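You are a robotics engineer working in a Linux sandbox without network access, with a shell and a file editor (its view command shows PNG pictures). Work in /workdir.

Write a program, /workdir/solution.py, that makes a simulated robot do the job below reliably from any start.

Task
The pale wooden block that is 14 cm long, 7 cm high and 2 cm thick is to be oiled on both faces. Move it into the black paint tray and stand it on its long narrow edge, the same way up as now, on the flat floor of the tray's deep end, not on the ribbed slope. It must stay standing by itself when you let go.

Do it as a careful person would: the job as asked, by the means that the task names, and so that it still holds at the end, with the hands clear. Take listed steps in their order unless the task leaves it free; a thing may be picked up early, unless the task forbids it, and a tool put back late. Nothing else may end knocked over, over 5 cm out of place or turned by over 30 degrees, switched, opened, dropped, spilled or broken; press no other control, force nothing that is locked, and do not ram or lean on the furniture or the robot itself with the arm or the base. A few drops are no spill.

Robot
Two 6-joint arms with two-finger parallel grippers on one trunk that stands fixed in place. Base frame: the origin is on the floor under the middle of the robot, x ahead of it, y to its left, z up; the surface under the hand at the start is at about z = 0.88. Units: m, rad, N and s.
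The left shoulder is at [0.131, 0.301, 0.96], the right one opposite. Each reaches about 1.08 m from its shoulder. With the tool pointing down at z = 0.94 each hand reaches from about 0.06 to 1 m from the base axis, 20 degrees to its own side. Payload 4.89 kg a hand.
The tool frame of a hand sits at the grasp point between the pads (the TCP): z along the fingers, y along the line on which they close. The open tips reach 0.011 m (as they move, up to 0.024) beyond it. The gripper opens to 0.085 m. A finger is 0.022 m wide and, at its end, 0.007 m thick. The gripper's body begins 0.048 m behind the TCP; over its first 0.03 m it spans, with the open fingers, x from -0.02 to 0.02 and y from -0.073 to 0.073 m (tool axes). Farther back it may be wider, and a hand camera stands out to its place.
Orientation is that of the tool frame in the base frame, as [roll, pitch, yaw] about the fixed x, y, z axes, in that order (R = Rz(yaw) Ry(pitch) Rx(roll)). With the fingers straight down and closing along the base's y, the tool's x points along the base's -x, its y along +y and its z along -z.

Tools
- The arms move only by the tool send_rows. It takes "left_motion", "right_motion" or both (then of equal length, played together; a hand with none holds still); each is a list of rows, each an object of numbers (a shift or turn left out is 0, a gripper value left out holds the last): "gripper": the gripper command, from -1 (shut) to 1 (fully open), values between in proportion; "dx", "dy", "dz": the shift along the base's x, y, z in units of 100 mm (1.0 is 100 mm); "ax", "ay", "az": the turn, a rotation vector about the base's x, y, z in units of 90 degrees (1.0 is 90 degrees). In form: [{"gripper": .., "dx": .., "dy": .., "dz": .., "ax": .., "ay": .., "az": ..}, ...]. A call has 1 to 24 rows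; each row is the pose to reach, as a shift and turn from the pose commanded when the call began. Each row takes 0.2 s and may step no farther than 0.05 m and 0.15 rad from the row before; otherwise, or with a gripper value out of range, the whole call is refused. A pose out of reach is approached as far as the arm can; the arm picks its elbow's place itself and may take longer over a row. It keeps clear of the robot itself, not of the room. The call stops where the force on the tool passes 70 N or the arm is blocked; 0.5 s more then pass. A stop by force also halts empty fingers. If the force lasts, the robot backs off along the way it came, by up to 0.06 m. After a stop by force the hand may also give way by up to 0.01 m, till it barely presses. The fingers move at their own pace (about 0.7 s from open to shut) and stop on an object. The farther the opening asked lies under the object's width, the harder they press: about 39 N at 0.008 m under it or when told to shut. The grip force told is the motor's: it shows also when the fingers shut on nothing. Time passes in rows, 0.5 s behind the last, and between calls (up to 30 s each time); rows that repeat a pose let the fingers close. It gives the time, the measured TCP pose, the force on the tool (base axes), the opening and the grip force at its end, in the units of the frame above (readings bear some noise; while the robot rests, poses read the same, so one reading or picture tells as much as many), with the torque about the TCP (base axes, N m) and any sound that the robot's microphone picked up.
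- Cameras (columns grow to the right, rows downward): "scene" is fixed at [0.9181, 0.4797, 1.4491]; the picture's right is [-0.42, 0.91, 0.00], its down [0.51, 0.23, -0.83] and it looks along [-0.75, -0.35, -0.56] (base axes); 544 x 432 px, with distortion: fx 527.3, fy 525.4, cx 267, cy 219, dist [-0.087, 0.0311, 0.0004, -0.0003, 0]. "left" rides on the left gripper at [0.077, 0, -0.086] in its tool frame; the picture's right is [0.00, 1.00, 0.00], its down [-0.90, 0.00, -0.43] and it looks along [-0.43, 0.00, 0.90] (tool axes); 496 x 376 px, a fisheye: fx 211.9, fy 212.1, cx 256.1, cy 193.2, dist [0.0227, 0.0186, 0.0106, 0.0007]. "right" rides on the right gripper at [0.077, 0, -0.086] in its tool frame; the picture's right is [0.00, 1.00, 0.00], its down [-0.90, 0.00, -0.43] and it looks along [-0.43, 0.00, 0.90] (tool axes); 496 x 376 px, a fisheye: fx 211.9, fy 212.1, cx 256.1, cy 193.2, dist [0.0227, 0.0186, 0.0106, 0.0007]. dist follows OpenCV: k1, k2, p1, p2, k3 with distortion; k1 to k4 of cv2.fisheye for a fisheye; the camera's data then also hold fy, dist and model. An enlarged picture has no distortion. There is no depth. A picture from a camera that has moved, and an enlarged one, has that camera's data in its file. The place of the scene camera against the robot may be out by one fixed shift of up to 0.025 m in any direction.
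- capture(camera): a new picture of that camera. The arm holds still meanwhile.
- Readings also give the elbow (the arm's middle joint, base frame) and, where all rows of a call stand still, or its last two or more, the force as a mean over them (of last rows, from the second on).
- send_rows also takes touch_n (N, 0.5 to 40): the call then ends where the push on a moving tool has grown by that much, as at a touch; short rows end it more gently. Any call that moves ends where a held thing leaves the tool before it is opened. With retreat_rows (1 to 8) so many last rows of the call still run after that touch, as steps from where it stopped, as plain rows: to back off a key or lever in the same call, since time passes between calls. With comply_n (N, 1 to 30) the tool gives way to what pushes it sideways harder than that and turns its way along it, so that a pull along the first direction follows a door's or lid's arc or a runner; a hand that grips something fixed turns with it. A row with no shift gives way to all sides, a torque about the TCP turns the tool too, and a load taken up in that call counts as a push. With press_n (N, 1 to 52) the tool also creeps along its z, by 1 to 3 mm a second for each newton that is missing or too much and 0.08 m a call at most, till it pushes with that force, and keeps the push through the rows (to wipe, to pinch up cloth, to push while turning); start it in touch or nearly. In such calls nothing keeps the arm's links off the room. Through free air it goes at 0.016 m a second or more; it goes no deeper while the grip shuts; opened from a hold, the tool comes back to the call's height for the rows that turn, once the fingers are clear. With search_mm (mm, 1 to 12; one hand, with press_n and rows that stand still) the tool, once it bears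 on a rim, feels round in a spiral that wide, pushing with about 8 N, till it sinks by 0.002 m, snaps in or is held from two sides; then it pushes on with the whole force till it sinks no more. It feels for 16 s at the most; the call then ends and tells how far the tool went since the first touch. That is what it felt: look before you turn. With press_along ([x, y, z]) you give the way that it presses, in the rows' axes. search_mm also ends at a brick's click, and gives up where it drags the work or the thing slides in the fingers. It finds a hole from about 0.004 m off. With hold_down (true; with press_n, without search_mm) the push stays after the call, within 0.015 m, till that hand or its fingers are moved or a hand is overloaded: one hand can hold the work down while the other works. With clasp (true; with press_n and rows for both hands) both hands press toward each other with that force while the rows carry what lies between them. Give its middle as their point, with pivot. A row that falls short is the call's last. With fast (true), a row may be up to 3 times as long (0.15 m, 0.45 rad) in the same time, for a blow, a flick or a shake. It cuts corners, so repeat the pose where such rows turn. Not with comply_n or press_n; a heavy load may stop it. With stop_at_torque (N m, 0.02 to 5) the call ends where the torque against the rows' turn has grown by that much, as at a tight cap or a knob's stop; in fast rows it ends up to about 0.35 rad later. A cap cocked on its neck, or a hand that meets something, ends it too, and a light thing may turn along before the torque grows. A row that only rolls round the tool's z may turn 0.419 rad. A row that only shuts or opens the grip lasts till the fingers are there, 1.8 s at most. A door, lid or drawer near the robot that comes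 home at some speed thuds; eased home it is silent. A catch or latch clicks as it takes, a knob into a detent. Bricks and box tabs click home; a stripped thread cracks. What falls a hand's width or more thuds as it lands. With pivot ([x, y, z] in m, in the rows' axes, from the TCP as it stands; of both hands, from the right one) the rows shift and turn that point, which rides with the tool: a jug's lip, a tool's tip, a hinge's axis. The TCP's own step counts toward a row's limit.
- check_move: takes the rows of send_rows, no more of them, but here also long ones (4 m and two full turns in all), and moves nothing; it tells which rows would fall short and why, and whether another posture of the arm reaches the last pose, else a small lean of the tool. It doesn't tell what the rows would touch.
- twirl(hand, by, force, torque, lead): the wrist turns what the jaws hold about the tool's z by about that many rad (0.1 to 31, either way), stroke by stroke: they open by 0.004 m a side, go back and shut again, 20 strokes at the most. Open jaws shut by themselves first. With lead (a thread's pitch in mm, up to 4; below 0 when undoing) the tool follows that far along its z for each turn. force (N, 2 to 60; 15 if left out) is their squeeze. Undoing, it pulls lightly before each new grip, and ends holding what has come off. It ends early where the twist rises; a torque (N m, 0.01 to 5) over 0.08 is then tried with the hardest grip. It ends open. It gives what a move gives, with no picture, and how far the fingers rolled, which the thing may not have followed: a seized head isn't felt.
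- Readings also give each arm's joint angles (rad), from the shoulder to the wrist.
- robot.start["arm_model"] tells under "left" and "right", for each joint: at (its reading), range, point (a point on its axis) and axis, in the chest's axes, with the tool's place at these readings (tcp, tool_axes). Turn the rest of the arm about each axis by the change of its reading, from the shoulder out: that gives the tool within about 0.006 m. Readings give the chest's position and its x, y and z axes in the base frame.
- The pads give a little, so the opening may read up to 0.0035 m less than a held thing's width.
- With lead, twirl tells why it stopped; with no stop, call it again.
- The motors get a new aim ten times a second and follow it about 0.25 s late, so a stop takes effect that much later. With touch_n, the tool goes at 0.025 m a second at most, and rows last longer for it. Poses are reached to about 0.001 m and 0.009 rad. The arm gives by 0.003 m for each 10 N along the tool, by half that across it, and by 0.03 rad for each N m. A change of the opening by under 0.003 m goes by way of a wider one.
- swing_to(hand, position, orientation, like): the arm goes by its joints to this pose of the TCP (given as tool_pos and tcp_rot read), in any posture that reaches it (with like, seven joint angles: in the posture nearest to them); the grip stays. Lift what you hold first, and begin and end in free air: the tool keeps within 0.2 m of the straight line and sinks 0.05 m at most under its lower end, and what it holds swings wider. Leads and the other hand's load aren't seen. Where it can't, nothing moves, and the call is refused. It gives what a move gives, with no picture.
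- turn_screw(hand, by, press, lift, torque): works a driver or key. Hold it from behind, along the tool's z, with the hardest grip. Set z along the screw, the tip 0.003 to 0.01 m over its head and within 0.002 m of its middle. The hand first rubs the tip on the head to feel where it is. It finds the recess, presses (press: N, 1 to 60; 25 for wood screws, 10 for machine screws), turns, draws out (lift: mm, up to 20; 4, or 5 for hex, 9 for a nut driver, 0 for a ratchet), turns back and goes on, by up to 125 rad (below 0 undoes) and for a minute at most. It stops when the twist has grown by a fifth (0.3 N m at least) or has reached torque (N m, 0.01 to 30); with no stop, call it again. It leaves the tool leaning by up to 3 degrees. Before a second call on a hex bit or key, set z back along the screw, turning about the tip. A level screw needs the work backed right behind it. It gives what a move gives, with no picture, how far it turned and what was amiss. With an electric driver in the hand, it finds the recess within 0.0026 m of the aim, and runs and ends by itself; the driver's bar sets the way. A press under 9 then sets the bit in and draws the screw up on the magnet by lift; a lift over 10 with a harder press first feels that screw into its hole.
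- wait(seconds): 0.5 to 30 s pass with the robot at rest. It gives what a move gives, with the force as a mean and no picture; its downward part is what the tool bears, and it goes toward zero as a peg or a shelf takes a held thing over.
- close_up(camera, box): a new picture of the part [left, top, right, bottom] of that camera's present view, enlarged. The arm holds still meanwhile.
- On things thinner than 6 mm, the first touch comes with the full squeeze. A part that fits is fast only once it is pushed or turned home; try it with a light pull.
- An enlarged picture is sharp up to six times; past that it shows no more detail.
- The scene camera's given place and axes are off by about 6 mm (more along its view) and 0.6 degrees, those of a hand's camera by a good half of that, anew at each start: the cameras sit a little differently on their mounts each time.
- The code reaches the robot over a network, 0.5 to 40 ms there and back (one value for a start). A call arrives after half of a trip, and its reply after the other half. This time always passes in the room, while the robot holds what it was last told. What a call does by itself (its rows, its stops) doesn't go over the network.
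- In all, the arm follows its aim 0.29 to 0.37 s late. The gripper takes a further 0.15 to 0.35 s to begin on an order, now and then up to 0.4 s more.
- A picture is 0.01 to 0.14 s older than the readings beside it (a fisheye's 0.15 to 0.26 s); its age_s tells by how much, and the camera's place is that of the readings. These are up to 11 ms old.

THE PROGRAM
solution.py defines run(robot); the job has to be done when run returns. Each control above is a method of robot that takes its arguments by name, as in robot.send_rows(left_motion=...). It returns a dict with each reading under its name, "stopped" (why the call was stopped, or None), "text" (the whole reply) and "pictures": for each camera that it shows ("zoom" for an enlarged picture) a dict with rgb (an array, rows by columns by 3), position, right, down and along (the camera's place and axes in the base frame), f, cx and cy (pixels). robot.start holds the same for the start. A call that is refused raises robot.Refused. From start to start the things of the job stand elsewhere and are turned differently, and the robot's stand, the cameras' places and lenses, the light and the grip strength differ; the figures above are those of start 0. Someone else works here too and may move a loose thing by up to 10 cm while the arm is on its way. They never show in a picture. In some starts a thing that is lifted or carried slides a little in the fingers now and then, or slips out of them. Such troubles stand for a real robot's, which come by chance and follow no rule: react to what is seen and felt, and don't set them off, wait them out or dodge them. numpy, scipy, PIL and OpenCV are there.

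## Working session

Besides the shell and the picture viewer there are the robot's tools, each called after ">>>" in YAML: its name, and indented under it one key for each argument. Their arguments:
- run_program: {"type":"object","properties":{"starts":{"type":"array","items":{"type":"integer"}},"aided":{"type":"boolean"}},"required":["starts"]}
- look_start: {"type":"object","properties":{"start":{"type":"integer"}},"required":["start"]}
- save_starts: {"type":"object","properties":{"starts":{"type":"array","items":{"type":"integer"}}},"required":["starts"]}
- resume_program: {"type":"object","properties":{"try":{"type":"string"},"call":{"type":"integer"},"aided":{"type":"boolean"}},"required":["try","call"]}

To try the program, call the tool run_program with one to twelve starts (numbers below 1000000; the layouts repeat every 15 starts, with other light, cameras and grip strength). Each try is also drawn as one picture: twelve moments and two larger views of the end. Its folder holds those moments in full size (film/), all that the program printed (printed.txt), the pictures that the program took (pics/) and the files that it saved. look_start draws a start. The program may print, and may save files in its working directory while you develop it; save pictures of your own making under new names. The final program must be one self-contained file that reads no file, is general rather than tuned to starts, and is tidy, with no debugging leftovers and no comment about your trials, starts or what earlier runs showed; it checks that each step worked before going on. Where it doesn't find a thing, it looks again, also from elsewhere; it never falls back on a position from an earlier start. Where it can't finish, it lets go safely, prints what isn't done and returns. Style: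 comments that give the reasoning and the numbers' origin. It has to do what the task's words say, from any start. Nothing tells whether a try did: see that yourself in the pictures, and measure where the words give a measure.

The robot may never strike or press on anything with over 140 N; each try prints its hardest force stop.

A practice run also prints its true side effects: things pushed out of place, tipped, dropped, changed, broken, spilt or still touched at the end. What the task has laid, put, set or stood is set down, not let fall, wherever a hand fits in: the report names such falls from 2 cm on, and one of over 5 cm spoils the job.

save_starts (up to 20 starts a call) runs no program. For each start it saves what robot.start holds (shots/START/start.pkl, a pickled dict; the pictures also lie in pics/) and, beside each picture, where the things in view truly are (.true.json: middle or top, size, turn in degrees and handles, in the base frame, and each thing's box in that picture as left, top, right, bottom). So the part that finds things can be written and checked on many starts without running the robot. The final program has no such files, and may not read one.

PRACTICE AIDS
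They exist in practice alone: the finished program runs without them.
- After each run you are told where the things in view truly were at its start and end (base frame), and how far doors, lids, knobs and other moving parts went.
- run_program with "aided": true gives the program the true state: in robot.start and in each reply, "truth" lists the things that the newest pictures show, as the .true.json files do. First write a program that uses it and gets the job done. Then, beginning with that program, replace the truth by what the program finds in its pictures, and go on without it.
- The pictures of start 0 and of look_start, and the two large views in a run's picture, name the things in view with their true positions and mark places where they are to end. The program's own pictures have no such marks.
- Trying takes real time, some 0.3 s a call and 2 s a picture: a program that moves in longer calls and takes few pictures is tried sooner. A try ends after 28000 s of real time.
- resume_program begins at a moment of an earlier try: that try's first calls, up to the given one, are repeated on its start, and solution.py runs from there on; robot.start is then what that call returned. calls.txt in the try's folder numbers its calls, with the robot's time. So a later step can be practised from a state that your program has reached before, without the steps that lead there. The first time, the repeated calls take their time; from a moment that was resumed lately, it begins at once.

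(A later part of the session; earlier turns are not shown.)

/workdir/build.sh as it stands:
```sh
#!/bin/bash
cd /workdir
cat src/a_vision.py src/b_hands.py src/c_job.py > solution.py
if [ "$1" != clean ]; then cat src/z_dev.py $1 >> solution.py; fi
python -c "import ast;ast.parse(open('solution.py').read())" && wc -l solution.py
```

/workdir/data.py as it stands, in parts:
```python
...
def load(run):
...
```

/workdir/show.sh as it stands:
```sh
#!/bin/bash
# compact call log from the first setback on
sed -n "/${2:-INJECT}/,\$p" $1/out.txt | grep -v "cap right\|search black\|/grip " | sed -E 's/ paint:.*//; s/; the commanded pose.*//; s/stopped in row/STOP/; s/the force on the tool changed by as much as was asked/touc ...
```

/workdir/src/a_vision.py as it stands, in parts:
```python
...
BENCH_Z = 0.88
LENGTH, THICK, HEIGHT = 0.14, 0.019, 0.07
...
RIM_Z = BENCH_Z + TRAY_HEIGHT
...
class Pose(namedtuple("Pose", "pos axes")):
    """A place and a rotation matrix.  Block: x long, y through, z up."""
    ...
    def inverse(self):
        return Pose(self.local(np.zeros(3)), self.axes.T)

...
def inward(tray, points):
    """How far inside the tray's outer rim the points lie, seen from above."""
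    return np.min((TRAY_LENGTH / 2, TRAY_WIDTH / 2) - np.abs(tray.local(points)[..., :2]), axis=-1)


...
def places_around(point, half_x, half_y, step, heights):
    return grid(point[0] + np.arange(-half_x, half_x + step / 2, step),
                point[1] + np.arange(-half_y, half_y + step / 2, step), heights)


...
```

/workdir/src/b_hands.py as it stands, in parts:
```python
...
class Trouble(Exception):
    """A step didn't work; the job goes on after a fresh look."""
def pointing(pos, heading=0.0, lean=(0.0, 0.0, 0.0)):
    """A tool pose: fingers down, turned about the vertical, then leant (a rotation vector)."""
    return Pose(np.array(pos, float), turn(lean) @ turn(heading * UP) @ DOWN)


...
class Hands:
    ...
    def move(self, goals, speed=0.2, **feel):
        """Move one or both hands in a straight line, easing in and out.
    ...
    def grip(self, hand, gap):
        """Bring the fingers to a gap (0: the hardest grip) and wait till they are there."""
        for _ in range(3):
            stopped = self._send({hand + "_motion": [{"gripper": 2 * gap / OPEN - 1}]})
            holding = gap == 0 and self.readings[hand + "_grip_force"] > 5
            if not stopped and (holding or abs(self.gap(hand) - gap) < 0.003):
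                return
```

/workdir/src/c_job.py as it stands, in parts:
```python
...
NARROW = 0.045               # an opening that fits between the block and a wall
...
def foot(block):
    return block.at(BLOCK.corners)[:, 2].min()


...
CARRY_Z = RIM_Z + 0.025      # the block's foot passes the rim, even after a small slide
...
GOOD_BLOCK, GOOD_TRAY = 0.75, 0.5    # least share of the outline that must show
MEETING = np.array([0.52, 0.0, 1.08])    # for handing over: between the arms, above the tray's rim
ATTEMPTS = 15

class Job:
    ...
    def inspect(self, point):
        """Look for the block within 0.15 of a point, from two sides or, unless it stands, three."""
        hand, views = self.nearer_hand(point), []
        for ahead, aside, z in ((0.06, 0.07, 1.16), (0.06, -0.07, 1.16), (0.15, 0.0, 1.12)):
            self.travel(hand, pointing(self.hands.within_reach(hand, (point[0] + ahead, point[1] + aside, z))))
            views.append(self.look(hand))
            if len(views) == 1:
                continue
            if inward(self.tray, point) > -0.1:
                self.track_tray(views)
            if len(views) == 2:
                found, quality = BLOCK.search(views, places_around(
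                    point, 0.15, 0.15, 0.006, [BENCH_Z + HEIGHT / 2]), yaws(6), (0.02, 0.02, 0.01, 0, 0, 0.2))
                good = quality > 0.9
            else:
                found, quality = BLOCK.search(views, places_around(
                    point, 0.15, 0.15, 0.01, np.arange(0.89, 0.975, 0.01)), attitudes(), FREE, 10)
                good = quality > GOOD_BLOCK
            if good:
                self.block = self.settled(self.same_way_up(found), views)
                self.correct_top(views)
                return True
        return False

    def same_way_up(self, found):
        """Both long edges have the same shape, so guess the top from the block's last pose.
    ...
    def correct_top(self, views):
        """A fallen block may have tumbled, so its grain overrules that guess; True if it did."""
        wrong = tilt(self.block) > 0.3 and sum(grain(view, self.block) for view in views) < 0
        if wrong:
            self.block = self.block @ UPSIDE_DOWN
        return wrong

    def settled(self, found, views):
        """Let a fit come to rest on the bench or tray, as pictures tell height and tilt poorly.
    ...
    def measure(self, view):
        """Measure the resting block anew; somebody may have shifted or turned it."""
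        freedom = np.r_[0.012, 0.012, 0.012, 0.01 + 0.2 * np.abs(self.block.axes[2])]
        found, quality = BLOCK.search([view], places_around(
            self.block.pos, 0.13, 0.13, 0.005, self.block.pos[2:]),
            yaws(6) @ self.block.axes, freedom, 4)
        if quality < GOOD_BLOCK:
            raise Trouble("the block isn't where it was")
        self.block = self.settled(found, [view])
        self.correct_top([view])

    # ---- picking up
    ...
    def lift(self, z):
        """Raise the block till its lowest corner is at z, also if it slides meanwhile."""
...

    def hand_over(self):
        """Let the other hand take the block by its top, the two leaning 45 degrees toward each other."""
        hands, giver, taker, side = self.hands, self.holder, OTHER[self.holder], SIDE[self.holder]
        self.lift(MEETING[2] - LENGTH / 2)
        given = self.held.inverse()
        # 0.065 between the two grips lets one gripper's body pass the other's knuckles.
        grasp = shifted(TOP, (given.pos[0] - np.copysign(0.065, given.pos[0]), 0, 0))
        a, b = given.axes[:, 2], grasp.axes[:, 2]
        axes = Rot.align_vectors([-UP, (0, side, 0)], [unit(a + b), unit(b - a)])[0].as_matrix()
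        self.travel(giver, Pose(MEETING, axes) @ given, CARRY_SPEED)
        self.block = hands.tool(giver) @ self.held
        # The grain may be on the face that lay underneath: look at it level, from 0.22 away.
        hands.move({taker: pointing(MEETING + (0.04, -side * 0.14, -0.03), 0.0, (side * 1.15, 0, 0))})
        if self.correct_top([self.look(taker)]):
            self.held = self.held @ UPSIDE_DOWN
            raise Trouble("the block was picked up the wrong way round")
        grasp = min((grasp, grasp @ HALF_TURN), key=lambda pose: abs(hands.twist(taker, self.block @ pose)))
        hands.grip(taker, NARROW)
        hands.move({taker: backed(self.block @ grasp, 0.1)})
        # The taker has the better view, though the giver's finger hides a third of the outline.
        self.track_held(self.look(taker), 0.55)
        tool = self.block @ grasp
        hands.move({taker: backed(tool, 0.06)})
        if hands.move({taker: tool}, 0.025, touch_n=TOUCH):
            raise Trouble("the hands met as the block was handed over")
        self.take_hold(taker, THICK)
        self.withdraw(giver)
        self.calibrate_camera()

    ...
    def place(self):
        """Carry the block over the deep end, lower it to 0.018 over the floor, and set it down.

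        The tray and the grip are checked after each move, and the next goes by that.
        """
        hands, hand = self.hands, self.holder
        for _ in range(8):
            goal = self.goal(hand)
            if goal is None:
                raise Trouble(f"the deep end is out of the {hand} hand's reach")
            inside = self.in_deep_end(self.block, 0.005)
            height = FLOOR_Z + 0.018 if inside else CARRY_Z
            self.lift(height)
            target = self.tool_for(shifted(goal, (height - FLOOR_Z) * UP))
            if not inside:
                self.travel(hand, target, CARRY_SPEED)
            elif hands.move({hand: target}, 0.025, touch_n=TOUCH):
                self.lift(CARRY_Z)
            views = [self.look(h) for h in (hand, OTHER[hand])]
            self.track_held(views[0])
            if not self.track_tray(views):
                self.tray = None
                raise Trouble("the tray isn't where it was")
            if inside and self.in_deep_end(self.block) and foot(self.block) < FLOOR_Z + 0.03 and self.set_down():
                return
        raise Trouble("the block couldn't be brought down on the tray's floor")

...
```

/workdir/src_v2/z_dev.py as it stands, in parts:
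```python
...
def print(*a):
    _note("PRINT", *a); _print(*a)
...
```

>>> run_program:
  starts: [183,184,185,186,187,188]
  aided: true

```text
start 183: the program ran to its end; ended at 614 s after 204 calls; force stops 0; side effects: vise block tipped; vise block on the floor; vise block was dropped, not set down; picture: runs/017_start183/film.png
truly, at the start (base frame, m): maple offcut middle [0.544, 0.23, 0.915], turned -35.0 degrees; paint tray top [0.684, -0.08, 0.884], turned -176.0 degrees; paint tray middle [0.579, -0.087, 0.912], turned -176.0 degrees; ear defenders middle [0.47, 0.65, 0.921], turned 90.0 degrees; maple end panel middle [0.77, 0.32, 0.889], turned 88.0 degrees; hanging cleat middle [0.71, -0.5, 0.889], turned 87.0 degrees; panel with scribe moulding middle [0.77, 0.62, 0.893], turned -179.0 degrees; dowel 3 middle [0.877, -0.4, 0.93], slid to 0.0 (shut -0.001, open 0.015)
truly, at the end (base frame, m): maple offcut middle [0.282, 0.118, 0.009], turned 153.0 degrees; paint tray top [0.685, -0.083, 0.884], turned -175.0 degrees; dowel 1 middle [0.883, -0.56, 0.93], slid to 0.0 (shut -0.001, open 0.015); drawer bottom screw 3 middle [0.865, -0.783, 0.975], slid to 0.0 (shut -0.001, open 0.019); dowel 2 middle [0.88, -0.48, 0.93], slid to 0.0 (shut -0.001, open 0.015); dowelled rail middle [0.88, -0.48, 0.899], turned 92.0 degrees; glue gun trigger middle [1.094, -0.636, 1.034], slid to -0.0 (shut 0.0, open 0.008); flat carpenter pencil middle [0.95, -0.68, 0.883], turned 160.0 degrees; hanging cleat middle [0.719, -0.529, 0.889], turned 87.0 degrees; dowel 3 middle [0.877, -0.4, 0.93], slid to 0.0 (shut -0.001, open 0.015); glue gun middle [1.133, -0.64, 1.02], turned 175.0 degrees; drawer bottom screw 4 middle [0.66,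 -0.797, 0.975], slid to 0.0 (shut -0.001, open 0.019); glue gun switch middle [1.166, -0.643, 1.126], turned to 0.0 degrees (shut 0.0, open 50.0); cordless driver trigger middle [1.084, -0.823, 1.034], slid to -0.0 (shut 0.0, open 0.008); cordless driver direction switch middle [1.11, -0.814, 1.053], slid to 0.0 (shut 0.0, open 0.012); upturned drawer box middle [0.77, -0.9, 0.924], turned 94.0 degrees
truly, parts that move: dowel 3 slides from -1 (shut) to 15 (open) mm: 0 at the start, 0 to 0 on the way, 0 at the end; drawer bottom screw 4 slides from -1 (shut) to 19 (open) mm: 0 at the start, 0 to 0 on the way, 0 at the end; dowel 2 slides from -1 (shut) to 15 (open) mm: 0 at the start, 0 to 0 on the way, 0 at the end; dowel 1 slides from -1 (shut) to 15 (open) mm: 0 at the start, 0 to 0 on the way, 0 at the end; drawer bottom screw 3 slides from -1 (shut) to 19 (open) mm: 0 at the start, 0 to 0 on the way, 0 at the end; glue gun trigger slides from 0 (shut) to 8 (open) mm: -0 at the start, -0 to -0 on the way, -0 at the end; battery charger pack lock turns from 0 (shut) to 90 (open) degrees: 90 at the start, 90 to 90 on the way, 90 at the end; glue gun switch turns from 0 (shut) to 50 (open) degrees: 0 at the start, 0 to 0 on the way, 0 at the end
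Setback: laid over on purpose.
FLIPPED guess
Setback: the block slipped out of the fingers.
Setback: the right hand fell short of its goal.
Setback: the right hand fell short of its goal.
Setback: the right hand fell short of its goal.
Setback: the right hand fell short of its goal.
Setback: the block doesn't stay put.
Setback: no hand can get at the block.
Setback: the right hand fell short of its goal.
Setback: no hand can get at the block.
Setback: the right hand fell short of its goal.
Setback: no hand can get at the block.
Setback: no hand can get at the block.
Setback: the right hand fell short of its goal.
Setback: no hand can get at the block.
Not done: the block doesn't stand in the tray's deep end.
TRUTH maple:[0.282, 0.118, 0.009],153.0,t90 paint:[0.58, -0.093, 0.913],-175.0,t0

start 184: the program ran to its end; ended at 268 s after 134 calls; force stops 0; side effects: none; picture: runs/017_start184/film.png
truly, at the start (base frame, m): maple offcut middle [0.439, 0.2, 0.915], turned 109.0 degrees; paint tray top [0.381, -0.048, 0.884], turned -11.0 degrees; paint tray middle [0.484, -0.069, 0.912], turned -11.0 degrees; ear defenders middle [0.42, 0.65, 0.921], turned 90.0 degrees; maple end panel middle [0.72, 0.32, 0.889], turned 88.0 degrees; panel with scribe moulding middle [0.72, 0.62, 0.893], turned -179.0 degrees
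truly, at the end (base frame, m): maple offcut middle [0.379, -0.043, 0.919], turned 79.0 degrees; paint tray top [0.381, -0.048, 0.884], turned -11.0 degrees; paint tray middle [0.484, -0.069, 0.912], turned -11.0 degrees; maple end panel middle [0.72, 0.32, 0.889], turned 88.0 degrees; ear defenders middle [0.42, 0.65, 0.921], turned 90.0 degrees
truly, parts that move: drawer bottom screw 4 slides from -1 (shut) to 19 (open) mm: 0 at the start, 0 to 0 on the way, 0 at the end; dowel 2 slides from -1 (shut) to 15 (open) mm: 0 at the start, 0 to 0 on the way, 0 at the end; dowel 3 slides from -1 (shut) to 15 (open) mm: 0 at the start, 0 to 0 on the way, 0 at the end; dowel 1 slides from -1 (shut) to 15 (open) mm: 0 at the start, 0 to 0 on the way, 0 at the end; top tool chest drawer slides from 0 (shut) to 215 (open) mm: 0 at the start, 0 to 0 on the way, 0 at the end; brad nailer safety tip slides from 0 (shut) to 6 (open) mm: -0 at the start, -0 to -0 on the way, -0 at the end
Setback: laid over on purpose.
FLIPPED guess
Setback: the fingers met something on the way down.
Setback: the block slipped out of the fingers.
Setback: the block slipped out of the fingers.
Done: the block stands on the floor of the tray's deep end.
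TRUTH maple:[0.379, -0.043, 0.919],79.0,t0 paint:[0.484, -0.069, 0.912],-11.0,t0

start 185: the program ran to its end; ended at 81 s after 59 calls; force stops 0; side effects: none; picture: runs/017_start185/film.png
truly, at the start (base frame, m): maple offcut middle [0.374, 0.242, 0.915], turned -9.0 degrees; paint tray top [0.619, -0.21, 0.884], turned 92.0 degrees; dowel 3 middle [0.777, -0.45, 0.93], slid to 0.0 (shut -0.001, open 0.015); paint tray middle [0.616, -0.105, 0.912], turned 92.0 degrees; corner glue block middle [0.85, -0.225, 0.895], turned 95.0 degrees; maple end panel middle [0.67, 0.27, 0.889], turned 88.0 degrees; dowel 2 middle [0.78, -0.53, 0.93], slid to 0.0 (shut -0.001, open 0.015); hanging cleat middle [0.61, -0.55, 0.889], turned 87.0 degrees; dowelled rail middle [0.78, -0.53, 0.899], turned 92.0 degrees; dowel 1 middle [0.783, -0.61, 0.93], slid to 0.0 (shut -0.001, open 0.015); battery charger cord middle [1.003, -0.222, 0.931]; battery charger pack lock middle [1.04, -0.341, 0.956], turned to 90.0 degrees (shut 0.0, open 90.0); battery charger plug middle [1.034, -0.15, 1.0], turned -90.0 degrees; battery pack middle [1.04, -0.4, 0.954], turned -90.0 degrees; cedar shim middle [0.85, 0.15, 0.884], turned 94.0 degrees; battery charger middle [1.04, -0.43, 0.905], turned -90.0 degrees
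truly, at the end (base frame, m): maple offcut middle [0.619, -0.209, 0.919], turned 2.0 degrees; paint tray top [0.619, -0.21, 0.884], turned 92.0 degrees; paint tray middle [0.616, -0.105, 0.912], turned 92.0 degrees; corner glue block middle [0.85, -0.225, 0.895], turned 95.0 degrees; dowel 3 middle [0.777, -0.45, 0.93], slid to 0.0 (shut -0.001, open 0.015); hanging cleat middle [0.61, -0.55, 0.889], turned 87.0 degrees; drawer bottom screw 4 middle [0.56, -0.847, 0.975], slid to 0.0 (shut -0.001, open 0.019); dowel 1 middle [0.783, -0.61, 0.93], slid to 0.0 (shut -0.001, open 0.015); dowel 2 middle [0.78, -0.53, 0.93], slid to 0.0 (shut -0.001, open 0.015); drawer bottom screw 3 middle [0.765, -0.833, 0.975], slid to 0.0 (shut -0.001, open 0.019); dowelled rail middle [0.78, -0.53, 0.899], turned 92.0 degrees; brad nailer safety tip middle [0.918, 0.052, 1.084], slid to -0.0 (shut 0.0, open 0.006); battery charger cord middle [1.003, -0.222, 0.931]; flat carpenter pencil middle [0.85, -0.73, 0.883], turned 160.0 degrees; battery charger plug middle [1.034, -0.15, 1.0], turned -90.0 degrees; upturned drawer box middle [0.67, -0.95, 0.924], turned 94.0 degrees
truly, parts that move: dowel 3 slides from -1 (shut) to 15 (open) mm: 0 at the start, 0 to 0 on the way, 0 at the end; dowel 2 slides from -1 (shut) to 15 (open) mm: 0 at the start, 0 to 0 on the way, 0 at the end; dowel 1 slides from -1 (shut) to 15 (open) mm: 0 at the start, 0 to 0 on the way, 0 at the end; battery charger pack lock turns from 0 (shut) to 90 (open) degrees: 90 at the start, 90 to 90 on the way, 90 at the end; brad nailer trigger slides from 0 (shut) to 8 (open) mm: -0 at the start, -0 to -0 on the way, -0 at the end; orbital sander switch turns from 0 (shut) to 50 (open) degrees: -0 at the start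, -0 to -0 on the way, -0 at the end; brad nailer safety tip slides from 0 (shut) to 6 (open) mm: -0 at the start, -0 to -0 on the way, -0 at the end; glue gun trigger slides from 0 (shut) to 8 (open) mm: -0 at the start, -0 to -0 on the way, -0 at the end
Setback: laid over on purpose.
Done: the block stands on the floor of the tray's deep end.
TRUTH maple:[0.619, -0.209, 0.919],2.0,t0 paint:[0.616, -0.105, 0.912],92.0,t0

start 186: the program ran to its end; ended at 128 s after 97 calls; force stops 0; side effects: none; picture: runs/017_start186/film.png
truly, at the start (base frame, m): maple offcut middle [0.414, 0.326, 0.915], turned -163.0 degrees; paint tray top [0.433, -0.013, 0.884], turned -65.0 degrees; ear defenders middle [0.42, 0.65, 0.921], turned 90.0 degrees; dowel 3 middle [0.827, -0.4, 0.93], slid to 0.0 (shut -0.001, open 0.015); panel with scribe moulding middle [0.72, 0.62, 0.893], turned -179.0 degrees; hanging cleat middle [0.66, -0.5, 0.889], turned 87.0 degrees; paint tray middle [0.477, -0.109, 0.912], turned -65.0 degrees; dowelled rail middle [0.83, -0.48, 0.899], turned 92.0 degrees; corner glue block middle [0.9, -0.177, 0.895], turned 95.0 degrees; maple end panel middle [0.72, 0.32, 0.889], turned 88.0 degrees; dowel 1 middle [0.833, -0.56, 0.93], slid to 0.0 (shut -0.001, open 0.015); bench vise jaw middle [0.72, 0.907, 0.963], slid to 0.0 (shut 0.0, open 0.032); battery charger cord middle [1.053, -0.172, 0.931]
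truly, at the end (base frame, m): maple offcut middle [0.434, -0.015, 0.919], turned -154.0 degrees; paint tray top [0.433, -0.013, 0.884], turned -65.0 degrees; paint tray middle [0.477, -0.109, 0.912], turned -65.0 degrees; hanging cleat middle [0.66, -0.5, 0.889], turned 87.0 degrees; drawer bottom screw 4 middle [0.61, -0.797, 0.975], slid to 0.0 (shut -0.001, open 0.019); spring clamp middle [0.431, -0.82, 0.892], turned 160.0 degrees; dowel 2 middle [0.83, -0.48, 0.93], slid to 0.0 (shut -0.001, open 0.015)
truly, parts that move: dowel 3 slides from -1 (shut) to 15 (open) mm: 0 at the start, 0 to 0 on the way, 0 at the end; dowel 1 slides from -1 (shut) to 15 (open) mm: 0 at the start, 0 to 0 on the way, 0 at the end; bench vise jaw slides from 0 (shut) to 32 (open) mm: 0 at the start, 0 to 0 on the way, 0 at the end; drawer bottom screw 4 slides from -1 (shut) to 19 (open) mm: 0 at the start, 0 to 0 on the way, 0 at the end; dowel 2 slides from -1 (shut) to 15 (open) mm: 0 at the start, 0 to 0 on the way, 0 at the end
Setback: the block slipped out of the fingers.
Setback: the block slipped out of the fingers.
Setback: the block slipped out of the fingers.
Done: the block stands on the floor of the tray's deep end.
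TRUTH maple:[0.434, -0.015, 0.919],-154.0,t0 paint:[0.477, -0.109, 0.912],-65.0,t0

start 187: the program ran to its end; ended at 85 s after 61 calls; force stops 0; side effects: none; picture: runs/017_start187/film.png
truly, at the start (base frame, m): maple offcut middle [0.372, 0.251, 0.915], turned -29.0 degrees; paint tray top [0.49, -0.167, 0.884], turned 30.0 degrees; maple end panel middle [0.72, 0.32, 0.889], turned 88.0 degrees; dowel 3 middle [0.827, -0.4, 0.93], slid to 0.0 (shut -0.001, open 0.015); paint tray middle [0.582, -0.115, 0.912], turned 30.0 degrees; hanging cleat middle [0.66, -0.5, 0.889], turned 87.0 degrees; corner glue block middle [0.855, -0.12, 0.895], turned 95.0 degrees; dowelled rail middle [0.83, -0.48, 0.899], turned 92.0 degrees; cedar shim middle [0.9, 0.2, 0.884], turned 94.0 degrees; dowel 1 middle [0.833, -0.56, 0.93], slid to 0.0 (shut -0.001, open 0.015); panel with scribe moulding middle [0.72, 0.62, 0.893], turned -179.0 degrees; orbital sander switch middle [1.034, 0.424, 0.974], turned to -0.0 degrees (shut 0.0, open 50.0)
truly, at the end (base frame, m): maple offcut middle [0.495, -0.171, 0.919], turned -61.0 degrees; paint tray top [0.49, -0.167, 0.884], turned 30.0 degrees; paint tray middle [0.582, -0.115, 0.912], turned 30.0 degrees; drawer bottom screw 4 middle [0.61, -0.797, 0.975], slid to 0.0 (shut -0.001, open 0.019); hanging cleat middle [0.66, -0.5, 0.889], turned 87.0 degrees; dowel 1 middle [0.833, -0.56, 0.93], slid to 0.0 (shut -0.001, open 0.015); dowel 2 middle [0.83, -0.48, 0.93], slid to 0.0 (shut -0.001, open 0.015); corner glue block middle [0.855, -0.12, 0.895], turned 95.0 degrees; dowelled rail middle [0.83, -0.48, 0.899], turned 92.0 degrees; dowel 3 middle [0.827, -0.4, 0.93], slid to 0.0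 (shut -0.001, open 0.015); spring clamp middle [0.431, -0.82, 0.892], turned 160.0 degrees; upturned drawer box middle [0.72, -0.9, 0.924], turned 94.0 degrees
truly, parts that move: dowel 3 slides from -1 (shut) to 15 (open) mm: 0 at the start, 0 to 0 on the way, 0 at the end; dowel 1 slides from -1 (shut) to 15 (open) mm: 0 at the start, 0 to 0 on the way, 0 at the end; orbital sander switch turns from 0 (shut) to 50 (open) degrees: -0 at the start, -0 to -0 on the way, -0 at the end; brad nailer safety tip slides from 0 (shut) to 6 (open) mm: -0 at the start, -0 to -0 on the way, -0 at the end; drawer bottom screw 4 slides from -1 (shut) to 19 (open) mm: 0 at the start, 0 to 0 on the way, 0 at the end; dowel 2 slides from -1 (shut) to 15 (open) mm: 0 at the start, 0 to 0 on the way, 0 at the end; drawer bottom screw 3 slides from -1 (shut) to 19 (open) mm: 0 at the start, 0 to 0 on the way, 0 at the end
Setback: laid over on purpose.
Done: the block stands on the floor of the tray's deep end.
TRUTH maple:[0.495, -0.171, 0.919],-61.0,t0 paint:[0.582, -0.115, 0.912],30.0,t0

start 188: the program ran to its end; ended at 206 s after 103 calls; force stops 0; side effects: none; picture: runs/017_start188/film.png
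truly, at the start (base frame, m): maple offcut middle [0.41, 0.41, 0.915], turned -82.0 degrees; paint tray top [0.49, -0.012, 0.884], turned -111.0 degrees; paint tray middle [0.453, -0.111, 0.912], turned -111.0 degrees; ear defenders middle [0.42, 0.65, 0.921], turned 90.0 degrees; maple end panel middle [0.72, 0.32, 0.889], turned 88.0 degrees; panel with scribe moulding middle [0.72, 0.62, 0.893], turned -179.0 degrees; corner glue block middle [0.9, -0.083, 0.895], turned 95.0 degrees; cedar shim middle [0.9, 0.2, 0.884], turned 94.0 degrees
truly, at the end (base frame, m): maple offcut middle [0.491, -0.014, 0.919], turned -21.0 degrees; paint tray top [0.49, -0.012, 0.884], turned -111.0 degrees; paint tray middle [0.453, -0.111, 0.912], turned -111.0 degrees; hanging cleat middle [0.66, -0.5, 0.889], turned 87.0 degrees; drawer bottom screw 4 middle [0.61, -0.797, 0.975], slid to 0.0 (shut -0.001, open 0.019); spring clamp middle [0.432, -0.82, 0.892], turned 160.0 degrees; corner glue block middle [0.9, -0.083, 0.895], turned 95.0 degrees; maple end panel middle [0.72, 0.32, 0.889], turned 88.0 degrees
truly, parts that move: drawer bottom screw 4 slides from -1 (shut) to 19 (open) mm: 0 at the start, 0 to 0 on the way, 0 at the end; dowel 3 slides from -1 (shut) to 15 (open) mm: 0 at the start, 0 to 0 on the way, 0 at the end; brad nailer trigger slides from 0 (shut) to 8 (open) mm: -0 at the start, -0 to -0 on the way, -0 at the end
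Setback: laid over on purpose.
FLIPPED guess
Setback: the block was picked up the wrong way round.
Done: the block stands on the floor of the tray's deep end.
TRUTH maple:[0.491, -0.014, 0.919],-21.0,t0 paint:[0.453, -0.111, 0.912],-111.0,t0
```

```bash
cd /workdir && ./show.sh runs/017_start183 | head -120
```

```text
INJECT topple -1
28 35.4 grip l[0.556, 0.237, 0.969] F[0.0, 0.2, -0.3] g0.059
29 37.3 move l[0.595, 0.293, 1.068] F[0.1, -0.4, 0.0] g0.059
PRINT Setback: laid over on purpose.
31 41.2 clear_hands/withdraw l[0.634, 0.350, 1.167] F[-0.1, -0.1, -0.4] g0.08
33 46.0 inspect/travel l[0.605, 0.295, 1.159] F[-0.3, -0.4, 0.3] g0.084 
34   cap left maple:[0.536, 0.229, 0.889],-36.0,t90
35 48.1 inspect/travel l[0.605, 0.155, 1.160] F[-1.0, 1.1, 0.0] g0.084 
36   cap left maple:[0.536, 0.229, 0.889],-36.0,t90
      search wood [0.526, 0.206, 0.873] yaw -35.3 up [0.0, 0.0, 1.0] q 0.58 0.3s
37 50.5 inspect/travel l[0.696, 0.227, 1.119] F[0.3, -0.6, -0.5] g0.084 
38   cap left maple:[0.536, 0.229, 0.889],-36.0,t90
      search wood [0.539, 0.225, 0.888] yaw -35.5 up [-0.57, -0.81, -0.13] q 1.0 53.3s
      FLIPPED guess
      grain 0
      grain 0
      grain 0
      grasp left [-0.04, 0.01, 0.0] gap 0.085 w 0.07 room 0.009 block [0.539, 0.225, 0.889] yaw -35.4 up [-0.58, -0.81, -0.0] local [0.025, -0.315, -0.023]
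39 83.0 pick/close_in/travel l[0.506, 0.247, 1.056] F[-0.1, 0.4, -0.4] g0.084 
40   cap left maple:[0.536, 0.229, 0.889],-36.0,t90
      search wood [0.537, 0.224, 0.891] yaw -35.5 up [-0.58, -0.81, -0.0] q 1.0 0.2s
      grain 0
41 85.0 pick/close_in/travel l[0.505, 0.248, 0.984] F[-1.1, 0.1, -0.1] g0.084 
42   cap left maple:[0.536, 0.229, 0.889],-36.0,t90
      search wood [0.538, 0.224, 0.891] yaw -35.5 up [-0.58, -0.81, -0.0] q 1.0 0.2s
      grain 0
44 87.7 pick l[0.505, 0.248, 0.984] F[0.0, -0.1, 0.4] g0.084
45 92.8 pick l[0.505, 0.247, 0.890] F[-0.2, 1.2, 0.7] g0.084 STOP 23 (left hand): touch
46 94.3 pick l[0.505, 0.247, 0.896] F[-0.7, -0.5, -1.1] g0.084
48   cap left maple:[0.535, 0.227, 0.889],-35.0,t90
      search wood [0.536, 0.223, 0.891] yaw -35.7 up [-0.58, -0.81, 0.0] q 0.95 0.0s
49 99.6 hand_over/lift l[0.505, 0.247, 1.027] F[0.7, -0.4, -1.7] g0.069
50   cap left maple:[0.535, 0.227, 1.019],-35.0,t90
        tq 0.77
        tq 0.77
        tq 0.77
        tq 0.77
        tq 0.77
        tq 0.77
        tq 0.77
        tq 0.77
        tq 0.77
        tq 0.77
        tq 0.77
        tq 0.77
        tq 0.77
        tq 0.77
        tq 0.77
        tq 0.77
        tq 0.77
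        tq 0.77
        tq 0.77
        tq 0.77
        tq 0.77
        tq 0.77
        tq 0.77
        tq 0.77
        tq 0.77
        tq 0.77
        tq 0.77
      held [-0.039, 0.0, 0.007] up [0.0, -1.0, -0.0] block [0.537, 0.224, 1.019] yaw -35.7 up [-0.58, -0.81, 0.0]
51 103.8 hand_over/travel l[0.488, 0.082, 1.066] F[-0.3, 0.8, -0.3] g0.000 heard: thud, thud STOP 15 (left hand): the held thing left the tool
PRINT Setback: the block slipped out of the fingers.
53 107.8 clear_hands/withdraw l[0.488, 0.144, 1.169] F[-0.2, -0.4, -0.1] g0.019
55 112.1 inspect/travel l[0.592, 0.194, 1.159] F[-0.6, -0.5, 0.9] g0.085 
56   cap left maple:[0.282, 0.118, 0.009],153.0,t90
57 114.2 inspect/travel l[0.592, 0.054, 1.158] F[0.4, 1.2, 0.3] g0.085 
58   cap left maple:[0.282, 0.118, 0.009],153.0,t90
      search wood [0.673, 0.244, 0.911] yaw -91.0 up [0.0, 0.0, 1.0] q 0.45 0.3s
59 116.8 inspect/travel l[0.684, 0.124, 1.120] F[0.1, 0.2, 0.0] g0.085 
60   cap left maple:[0.282, 0.118, 0.009],153.0,t90
      search wood [0.696, 0.242, 0.887] yaw -90.9 up [-0.98, 0.01, 0.22] q 0.55 15.1s
61 135.7 survey l[0.478, 0.329, 1.219] F[-1.1, -1.2, 0.5] g0.085 
62   cap left maple:[0.282, 0.118, 0.009],153.0,t90
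      search wood [0.692, -0.363, 0.915] yaw -96.2 up [0.0, 0.0, 1.0] q 0.74 0.6s
64 139.6 inspect/travel l[0.584, 0.327, 1.200] F[-0.3, -0.5, -0.8] g0.085 
66 141.7 inspect/travel l[0.584, 0.325, 1.200] F[-0.7, 0.2, -0.2] g0.085 
      search wood [0.731, -0.425, 0.877] yaw 87.4 up [0.0, 0.0, 1.0] q 0.51 0.3s
68 144.0 inspect/travel l[0.585, 0.327, 1.199] F[-1.1, 0.0, 0.0] g0.085 
      search wood [0.712, -0.419, 0.877] yaw -92.8 up [-0.79, 0.03, -0.61] q 0.85 16.5s
      grain 0
      grain 0
      grain 0
      grasp right [0.04, -0.011, 0.0] gap 0.085 w 0.07 room -0.034 block [0.712, -0.419, 0.877] yaw -92.8 up [0.79, -0.03, 0.61] local [-0.095, 0.337, -0.035]
70 165.8 pick/close_in/travel l[0.584, 0.326, 1.199] F[-0.5, -0.2, 0.0] g0.085 
      search wood [0.754, -0.414, 0.835] yaw -90.4 up [0.79, -0.04, 0.61] q 0.84 0.2s
      grain 0
      grasp right [-0.04, -0.01, 0.0] gap 0.085 w 0.07 room -0.076 block [0.754, -0.414, 0.835] yaw -90.4 up [0.79, -0.04, 0.61] local [-0.137, 0.336, -0.077]
72 167.8 pick/close_in/travel l[0.584, 0.326, 1.200] F[0.0, 0.6, -0.8] g0.085 
      search wood [0.751, -0.426, 0.836] yaw -93.2 up [0.79, -0.04, 0.62] q 0.84 0.4s
      grain 0
74 169.9 pick/close_in/travel l[0.585, 0.327, 1.200] F[-1.0, 0.0, -0.6] g0.085 
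      search wood [0.742, -0.431, 0.847] yaw -92.6 up [0.79, -0.04, 0.61] q 0.8 0.5s
      grain 0
76 173.0 pick/drag_clear 
78 178.9 pick/drag_clear r[0.742, -0.431, 0.922] F[-0.2, -0.2, 0.2] g0.0 STOP 18 (right hand): touch
79 184.0 pick/drag_clear r[0.774, -0.499, 0.911] F[0.0, 1.0, -0.1] g0.0
81 187.9 pick/drag_clear/clear_hands/withdraw r[0.774, -0.499, 1.032] F[0.5, -0.2, -0.5] g0.020
83 193.8 pick/inspect/travel l[0.584, 0.326, 1.2] F[0.6, 0.1, -0.8] g0.085 
85 196.0 pick/inspect/travel l[0.585, 0.327, 1.200] F[0.3, 0.6, 0.5] g0.085 
      search wood [0.704, -0.461, 0.896] yaw -92.9 up [0.0, 0.0, 1.0] q 0.48 0.4s
87 198.2 pick/inspect/travel l[0.584, 0.326, 1.200] F[0.3, 0.5, 0.8] g0.085 
      search wood [0.724, -0.447, 0.876] yaw -93.3 up [-0.73, 0.02, 0.69] q 0.84 20.5s
      grain 0
      grain 0
      grain 0
      grasp right [-0.04, 0.01, 0.0] gap 0.085 w 0.07 room -0.040 block [0.724, -0.447, 0.876] yaw -93.3 up [-0.73, 0.02, 0.69] local [-0.104, 0.366, -0.037]
89 220.7 pick/close_in/travel l[0.584, 0.326, 1.200] F[0.3, -0.4, 0.3] g0.085 
PRINT Setback: the right hand fell short of its goal.
90 222.5 inspect/travel l[0.584, 0.326, 1.200] F[0.2, 0.4, 0.3] g0.085 
92 224.6 inspect/travel l[0.584, 0.326, 1.199] F[0.0, -0.5, -0.2] g0.085 
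      search wood [0.695, -0.592, 0.891] yaw -93.2 up [0.0, 0.0, 1.0] q 0.49 0.4s
94 226.9 inspect/travel l[0.584, 0.326, 1.199] F[0.7, 0.4, -0.4] g0.085 
      search wood [0.724, -0.448, 0.877] yaw 86.9 up [0.76, -0.03, -0.65] q 0.84 25.1s
      grain 0
      grain 0
      grain 0
      grasp right [0.04, -0.011, 0.0] gap 0.085 w 0.07 room -0.037 block [0.724, -0.448, 0.877] yaw 86.9 up [-0.76, 0.03, 0.65] local [-0.104, 0.367, -0.035]
96 254.2 pick/close_in/travel l[0.584, 0.326, 1.200] F[0.9, 0.2, -0.1] g0.085 
PRINT Setback: the right hand fell short of its goal.
```

View /workdir/runs/017_start183/film.png

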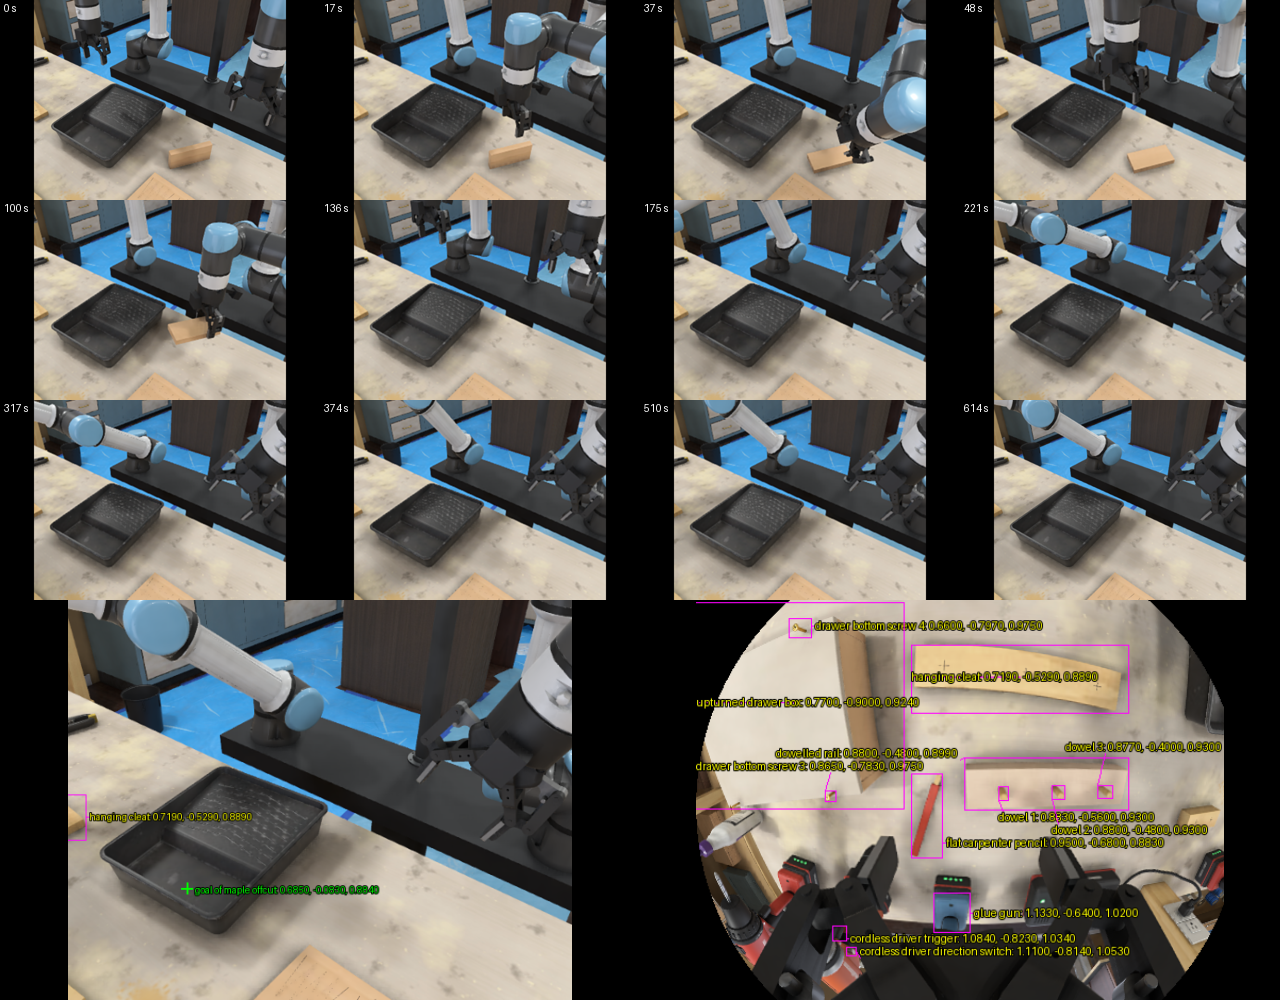

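```bash
cd /workdir && for s in 184 188; do echo == $s; ./show.sh runs/017_start$s | grep -v "tq 0.[0-9]*$" | grep "PRINT\|hand_over\|grain [-1]\|FLIP\|park\|held \|grasp " | cut -c1-170; done; grep -h " tq" runs/017_start18[48]/out.txt | uniq -c | tr '\n' ';'
```

```text
== 184
PRINT Setback: laid over on purpose.
      FLIPPED guess
      grain -1
      grain -1
      grain -1
      grasp left [-0.04, -0.01, 0.0] gap 0.085 w 0.07 room 0.009 block [0.424, 0.193, 0.889] yaw -71.6 up [0.95, 0.32, -0.0] local [-0.106, 0.243, -0.023]
      grain 1
      grain 1
PRINT Setback: the fingers met something on the way down.
      grain 1
      grain 1
      grain 1
      grasp left [-0.04, -0.01, 0.0] gap 0.085 w 0.07 room 0.009 block [0.372, 0.266, 0.889] yaw -70.4 up [0.94, 0.34, -0.0] local [-0.172, 0.304, -0.023]
      grain 1
      grain 1
63 123.7 hand_over/lift l[0.364, 0.304, 1.026] F[-0.7, -0.3, -2.1] g0.070
      held [0.039, 0.0, 0.008] up [0.0, -1.0, 0.0] block [0.377, 0.267, 1.017] yaw -70.2 up [0.94, 0.34, 0.0]
65 125.2 hand_over/lift l[0.365, 0.303, 1.032] F[1.2, -0.4, -1.5] g0.070
      held [0.039, 0.0, 0.008] up [-0.0, -1.0, 0.0] block [0.378, 0.266, 1.023] yaw -70.2 up [0.94, 0.34, 0.0]
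67 128.1 hand_over/travel l[0.431, 0.199, 1.051] F[0.3, 0.0, -0.1] g0.000 heard: thud STOP 12 (left hand): the held thing left the tool
PRINT Setback: the block slipped out of the fingers.
      grain 1
      grain 1
      grain 1
      grasp left [-0.04, -0.01, 0.0] gap 0.085 w 0.07 room 0.009 block [0.392, 0.210, 0.889] yaw -88.3 up [1.0, 0.03, -0.0] local [-0.141, 0.253, -0.023]
      grain 1
      grain 1
87 176.4 hand_over/lift l[0.398, 0.252, 1.026] F[0.6, 0.8, 0.0] g0.0 heard: thud STOP 12 (left hand): the held thing left the tool
PRINT Setback: the block slipped out of the fingers.
      grain 1
      grain 1
      grain 1
      grasp left [-0.04, -0.01, 0.0] gap 0.085 w 0.07 room 0.009 block [0.389, 0.210, 0.889] yaw -90.8 up [1.0, -0.01, -0.0] local [-0.144, 0.253, -0.023]
      grain 1
107 224.7 hand_over/lift l[0.395, 0.252, 1.026] F[-0.4, -0.1, -1.6] g0.07
      held [0.039, -0.0, 0.007] up [0.0, -1.0, 0.0] block [0.394, 0.212, 1.019] yaw -90.8 up [1.0, -0.01, 0.0]
109 230.1 hand_over/travel l[0.559, 0.005, 1.085] F[-0.2, 0.3, -1.4] g0.07 
110 233.5 hand_over 
113 237.2 hand_over r[0.495, -0.074, 1.156] F[1.0, 0.2, 0.2] g0.045
      held [0.038, -0.0, 0.004] up [-0.0, -1.0, 0.0] block [0.520, 0.002, 1.081] yaw 178.3 up [-0.01, -0.71, 0.71]
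115 238.9 hand_over r[0.493, -0.044, 1.129] F[-0.8, -0.8, 0.8] g0.045
116 242.9 hand_over r[0.496, -0.002, 1.086] F[-0.2, 0.4, -0.1] g0.045
119 248.3 hand_over/withdraw l[0.560, 0.090, 1.170] F[-0.2, 0.2, -0.6] g0.085
      held [-0.023, 0.0, 0.007] up [0.004, 0.0, -1.0] block [0.379, -0.044, 1.006] yaw -101.8 up [0.0, -0.01, 1.0]
      held [-0.024, 0.0, 0.007] up [0.003, 0.0, -1.0] block [0.377, -0.046, 0.936] yaw -101.4 up [-0.0, -0.0, 1.0]
      held [-0.024, 0.0, 0.009] up [0.007, 0.0, -1.0] block [0.378, -0.045, 0.916] yaw -101.4 up [0.0, -0.0, 1.0]
PRINT Done: the block stands on the floor of the tray's deep end.
== 188
PRINT Setback: laid over on purpose.
      FLIPPED guess
      grasp left [0.04, 0.01, 0.0] gap 0.085 w 0.07 room 0.009 block [0.419, 0.415, 0.889] yaw -81.2 up [-0.99, -0.15, -0.0] local [-0.479, -0.221, -0.023]
47 83.3 hand_over/lift l[0.426, 0.375, 1.026] F[0.0, -0.6, -1.0] g0.070
      held [0.038, -0.0, 0.007] up [0.0, -1.0, 0.0] block [0.420, 0.414, 1.019] yaw -81.5 up [-0.99, -0.15, 0.0]
49 88.9 hand_over/travel l[0.543, 0.041, 1.079] F[-0.4, -0.4, -1.1] g0.070 
50 90.3 hand_over/travel l[0.557, 0.004, 1.085] F[-0.2, -0.6, -0.9] g0.070 
51 93.7 hand_over 
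      grain -1
PRINT Setback: the block was picked up the wrong way round.
53 98.2 park l[0.499, 0.179, 1.085] F[-1.0, 0.3, -0.7] g0.070 
54 103.7 park l[0.500, 0.179, 0.974] F[-0.4, -0.7, -1.6] g0.070
55 107.8 park l[0.500, 0.179, 0.896] F[-0.3, 0.0, -0.1] g0.070 STOP 18 (left hand): touch
57 111.7 park/withdraw l[0.499, 0.181, 1.016] F[0.4, -0.3, 0.6] g0.085
      grasp right [-0.04, -0.01, 0.0] gap 0.085 w 0.07 room 0.009 block [0.459, 0.180, 0.889] yaw 0.8 up [-0.01, 1.0, 0.0] local [-0.274, -0.099, -0.023]
75 162.8 hand_over/lift r[0.425, 0.175, 1.027] F[0.0, -0.1, -1.4] g0.069
      held [-0.041, 0.0, 0.009] up [-0.0, 1.0, 0.0] block [0.466, 0.176, 1.018] yaw 1.1 up [-0.02, 1.0, 0.0]
77 166.8 hand_over/travel l[0.453, 0.414, 1.198] F[-0.2, -0.4, 0.6] g0.085 r[0.479, -0.005, 1.086] F[-0.8, 0.2, -0.7] g0.069
78 169.8 hand_over l[0.560, 0.138, 1.051] F[0.0, -0.1, -0.9] g0.085
81 173.1 hand_over l[0.542, 0.078, 1.153] F[-0.5, -0.2, 0.8] g0.045
      held [-0.036, -0.0, 0.008] up [0.0, 1.0, -0.0] block [0.515, 0.001, 1.080] yaw -0.1 up [-0.0, 0.71, 0.7]
83 174.6 hand_over l[0.539, 0.050, 1.128] F[-0.1, -0.1, 1.1] g0.045
84 178.4 hand_over l[0.538, 0.004, 1.086] F[-1.1, -0.2, -0.2] g0.045
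87 184.1 hand_over/withdraw 
      held [0.022, 0.0, 0.007] up [-0.03, -0.0, -1.0] block [0.490, -0.015, 1.004] yaw -21.0 up [0.03, -0.01, 1.0]
      held [0.022, 0.0, 0.006] up [-0.03, -0.0, -1.0] block [0.492, -0.014, 0.936] yaw -21.0 up [0.0, -0.0, 1.0]
      held [0.021, 0.0, 0.005] up [-0.055, -0.0, -0.999] block [0.492, -0.014, 0.918] yaw -21.0 up [0.02, -0.01, 1.0]
PRINT Done: the block stands on the floor of the tray's deep end.
      1         tq 1.0;      2         tq 0.99;      1         tq 1.0;      1         tq 0.73;     14         tq 0.85;      1         tq 0.86;      1         tq 1.0;      1         tq 0.92;      1         tq 0.87;      1         tq 0.74;      3         tq 1.0;
```

```bash
cd /workdir && python - <<'EOF'
import pickle,glob,json,numpy as np
for s in range(15):
    try:
        st=pickle.load(open(f'shots/{s}/start.pkl','rb'))
    except Exception as e:
        print(s,e); continue
    T={}
    for f in glob.glob(f'shots/{s}/pics/*.true.json'):
        t=json.load(open(f))
        for x in (t['things'] if isinstance(t,dict) else t):
            if 'centre' in x and 'top' not in x: T[x['name']]=x['centre']
    print(s, 'block',T.get('maple offcut'),'tray',T.get('paint tray'),'panel',T.get('maple end panel'), 'base', np.round(np.array(st['chest position'])+st['arm_model']['left']['point'][0],3))
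EOF
```

```text
0 block [0.385, 0.424, 0.915] tray [0.432, -0.063, 0.912] panel [0.72, 0.32, 0.889] base [0.06 0.42 0.96]
1 block [0.51, 0.253, 0.915] tray [0.562, -0.061, 0.912] panel [0.72, 0.32, 0.889] base [0.06 0.42 0.96]
2 block [0.404, 0.524, 0.915] tray [0.64, -0.082, 0.912] panel None base [0.06 0.42 0.96]
3 block [0.544, 0.23, 0.915] tray [0.579, -0.087, 0.912] panel [0.77, 0.32, 0.889] base [0.06 0.42 0.96]
4 block [0.439, 0.2, 0.915] tray [0.484, -0.069, 0.912] panel [0.72, 0.32, 0.889] base [0.06 0.42 0.96]
5 block [0.374, 0.242, 0.915] tray [0.616, -0.105, 0.912] panel [0.67, 0.27, 0.889] base [0.06 0.42 0.96]
6 block [0.414, 0.326, 0.915] tray [0.477, -0.109, 0.912] panel [0.72, 0.32, 0.889] base [0.06 0.42 0.96]
7 block [0.372, 0.252, 0.915] tray [0.582, -0.115, 0.912] panel [0.72, 0.32, 0.889] base [0.06 0.42 0.96]
8 block [0.41, 0.41, 0.915] tray [0.453, -0.111, 0.912] panel [0.72, 0.32, 0.889] base [0.06 0.42 0.96]
9 block [0.379, 0.221, 0.915] tray [0.499, -0.153, 0.913] panel [0.72, 0.32, 0.889] base [0.06 0.42 0.96]
10 block [0.547, 0.128, 0.915] tray [0.458, -0.148, 0.913] panel [0.77, 0.27, 0.889] base [0.06 0.42 0.96]
11 block [0.51, 0.221, 0.915] tray [0.525, -0.05, 0.912] panel [0.72, 0.32, 0.889] base [0.06 0.42 0.96]
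12 block [0.516, 0.419, 0.915] tray [0.709, -0.117, 0.912] panel [0.77, 0.37, 0.889] base [0.06 0.42 0.96]
13 block [0.476, 0.364, 0.915] tray [0.565, -0.125, 0.912] panel [0.77, 0.32, 0.889] base [0.06 0.42 0.96]
14 block [0.337, 0.386, 0.915] tray [0.465, -0.107, 0.912] panel [0.67, 0.32, 0.889] base [0.06 0.42 0.96]
```

```bash
cd /workdir && cp -r src src_v3 && python - <<'EOF'
import re
p='src/c_job.py'; s=open(p).read()
def rep(a,b):
    global s
    assert s.count(a)==1,(a,s.count(a)); s=s.replace(a,b)
rep("""MEETING = np.array([0.52, 0.0, 1.08])    # for handing over: between the arms, above the tray's rim
""","""MEETING_Z = RIM_Z + 0.095    # for handing over; the block and both grippers clear the rim by 0.02
""")
rep("""            if good:
                self.block = self.settled(self.same_way_up(found), views)
                self.correct_top(views)
                return True
        return False
""","""            if good and self.adopt(self.same_way_up(found), views):
                return True
        return False

    def adopt(self, found, views):
        \"\"\"Take a fit for the block, unless it is sunk in the bench: a smaller piece of wood fits so.\"\"\"
        found = self.settled(found, views)
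        if foot(found) < BENCH_Z - 0.015:
            return False
        self.block = found
        self.correct_top(views)
        return True
""")
rep("""        if quality < GOOD_BLOCK:
            raise Trouble("the block isn't where it was")
        self.block = self.settled(found, [view])
        self.correct_top([view])
""","""        if quality < GOOD_BLOCK or not self.adopt(found, [view]):
            raise Trouble("the block isn't where it was")
""")
rep("""    def hand_over(self):
""","""    def meeting_point(self):
        \"\"\"The nearest place that both hands reach, well in from the bench's edge.

        It keeps 0.12 from the tray's rim, off which a slipping block would bounce far.
        \"\"\"
        spots = places_around((0.58, 0.0), 0.1, 0.34, 0.02, [MEETING_Z])
        near_rim = np.maximum(0.12 - np.abs(inward(self.tray, spots)), 0)
        return spots[np.argmin(np.linalg.norm((spots - self.block.pos)[:, :2], axis=1) + 10 * near_rim)]

    def hand_over(self):
""")
rep("""        self.lift(MEETING[2] - LENGTH / 2)
        given = self.held.inverse()
""","""        self.lift(CARRY_Z)
        meeting, given = self.meeting_point(), self.held.inverse()
""")
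rep("Pose(MEETING, axes)","Pose(meeting, axes)")
rep("""        # The grain may be on the face that lay underneath: look at it level, from 0.22 away.
        hands.move({taker: pointing(MEETING + (0.04""","""        hands.grip(taker, NARROW)
        # The grain may be on the face that lay underneath: look at it level, from 0.22 away.
        hands.move({taker: pointing(meeting + (0.04""")
rep("""self.block @ pose)))
        hands.grip(taker, NARROW)
""","""self.block @ pose)))
""")
open(p,'w').write(s)
EOF
grep -n "MEETING\|meeting" src/c_job.py; grep -n "settled" t*.py | head -3; ./build.sh dev_topple2.py
```

```text
68:MEETING_Z = RIM_Z + 0.095    # for handing over; the block and both grippers clear the rim by 0.02
253:            # without the wrist meeting its stop at 3.05 rad.
380:    def meeting_point(self):
385:        spots = places_around((0.58, 0.0), 0.1, 0.34, 0.02, [MEETING_Z])
393:        meeting, given = self.meeting_point(), self.held.inverse()
398:        self.travel(giver, Pose(meeting, axes) @ given, CARRY_SPEED)
402:        hands.move({taker: pointing(meeting + (0.04, -side * 0.14, -0.03), 0.0, (side * 1.15, 0, 0))})
t10.py:16:    job.block=job.settled(job.same_way_up(b))
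t13.py:1:# offline: settled() on the logged views of tilted blocks
t13.py:17:        s=job.settled(f,views); job.block=s
1191 solution.py
```

```bash
cd /workdir && sed -i 's/places_around((0.58, 0.0), 0.1, 0.34, 0.02, \[MEETING_Z\])/places_around((0.56, 0.0), 0.08, 0.34, 0.02, [MEETING_Z])/' src/c_job.py && ./build.sh dev_topple2.py
```

```text
1191 solution.py
```

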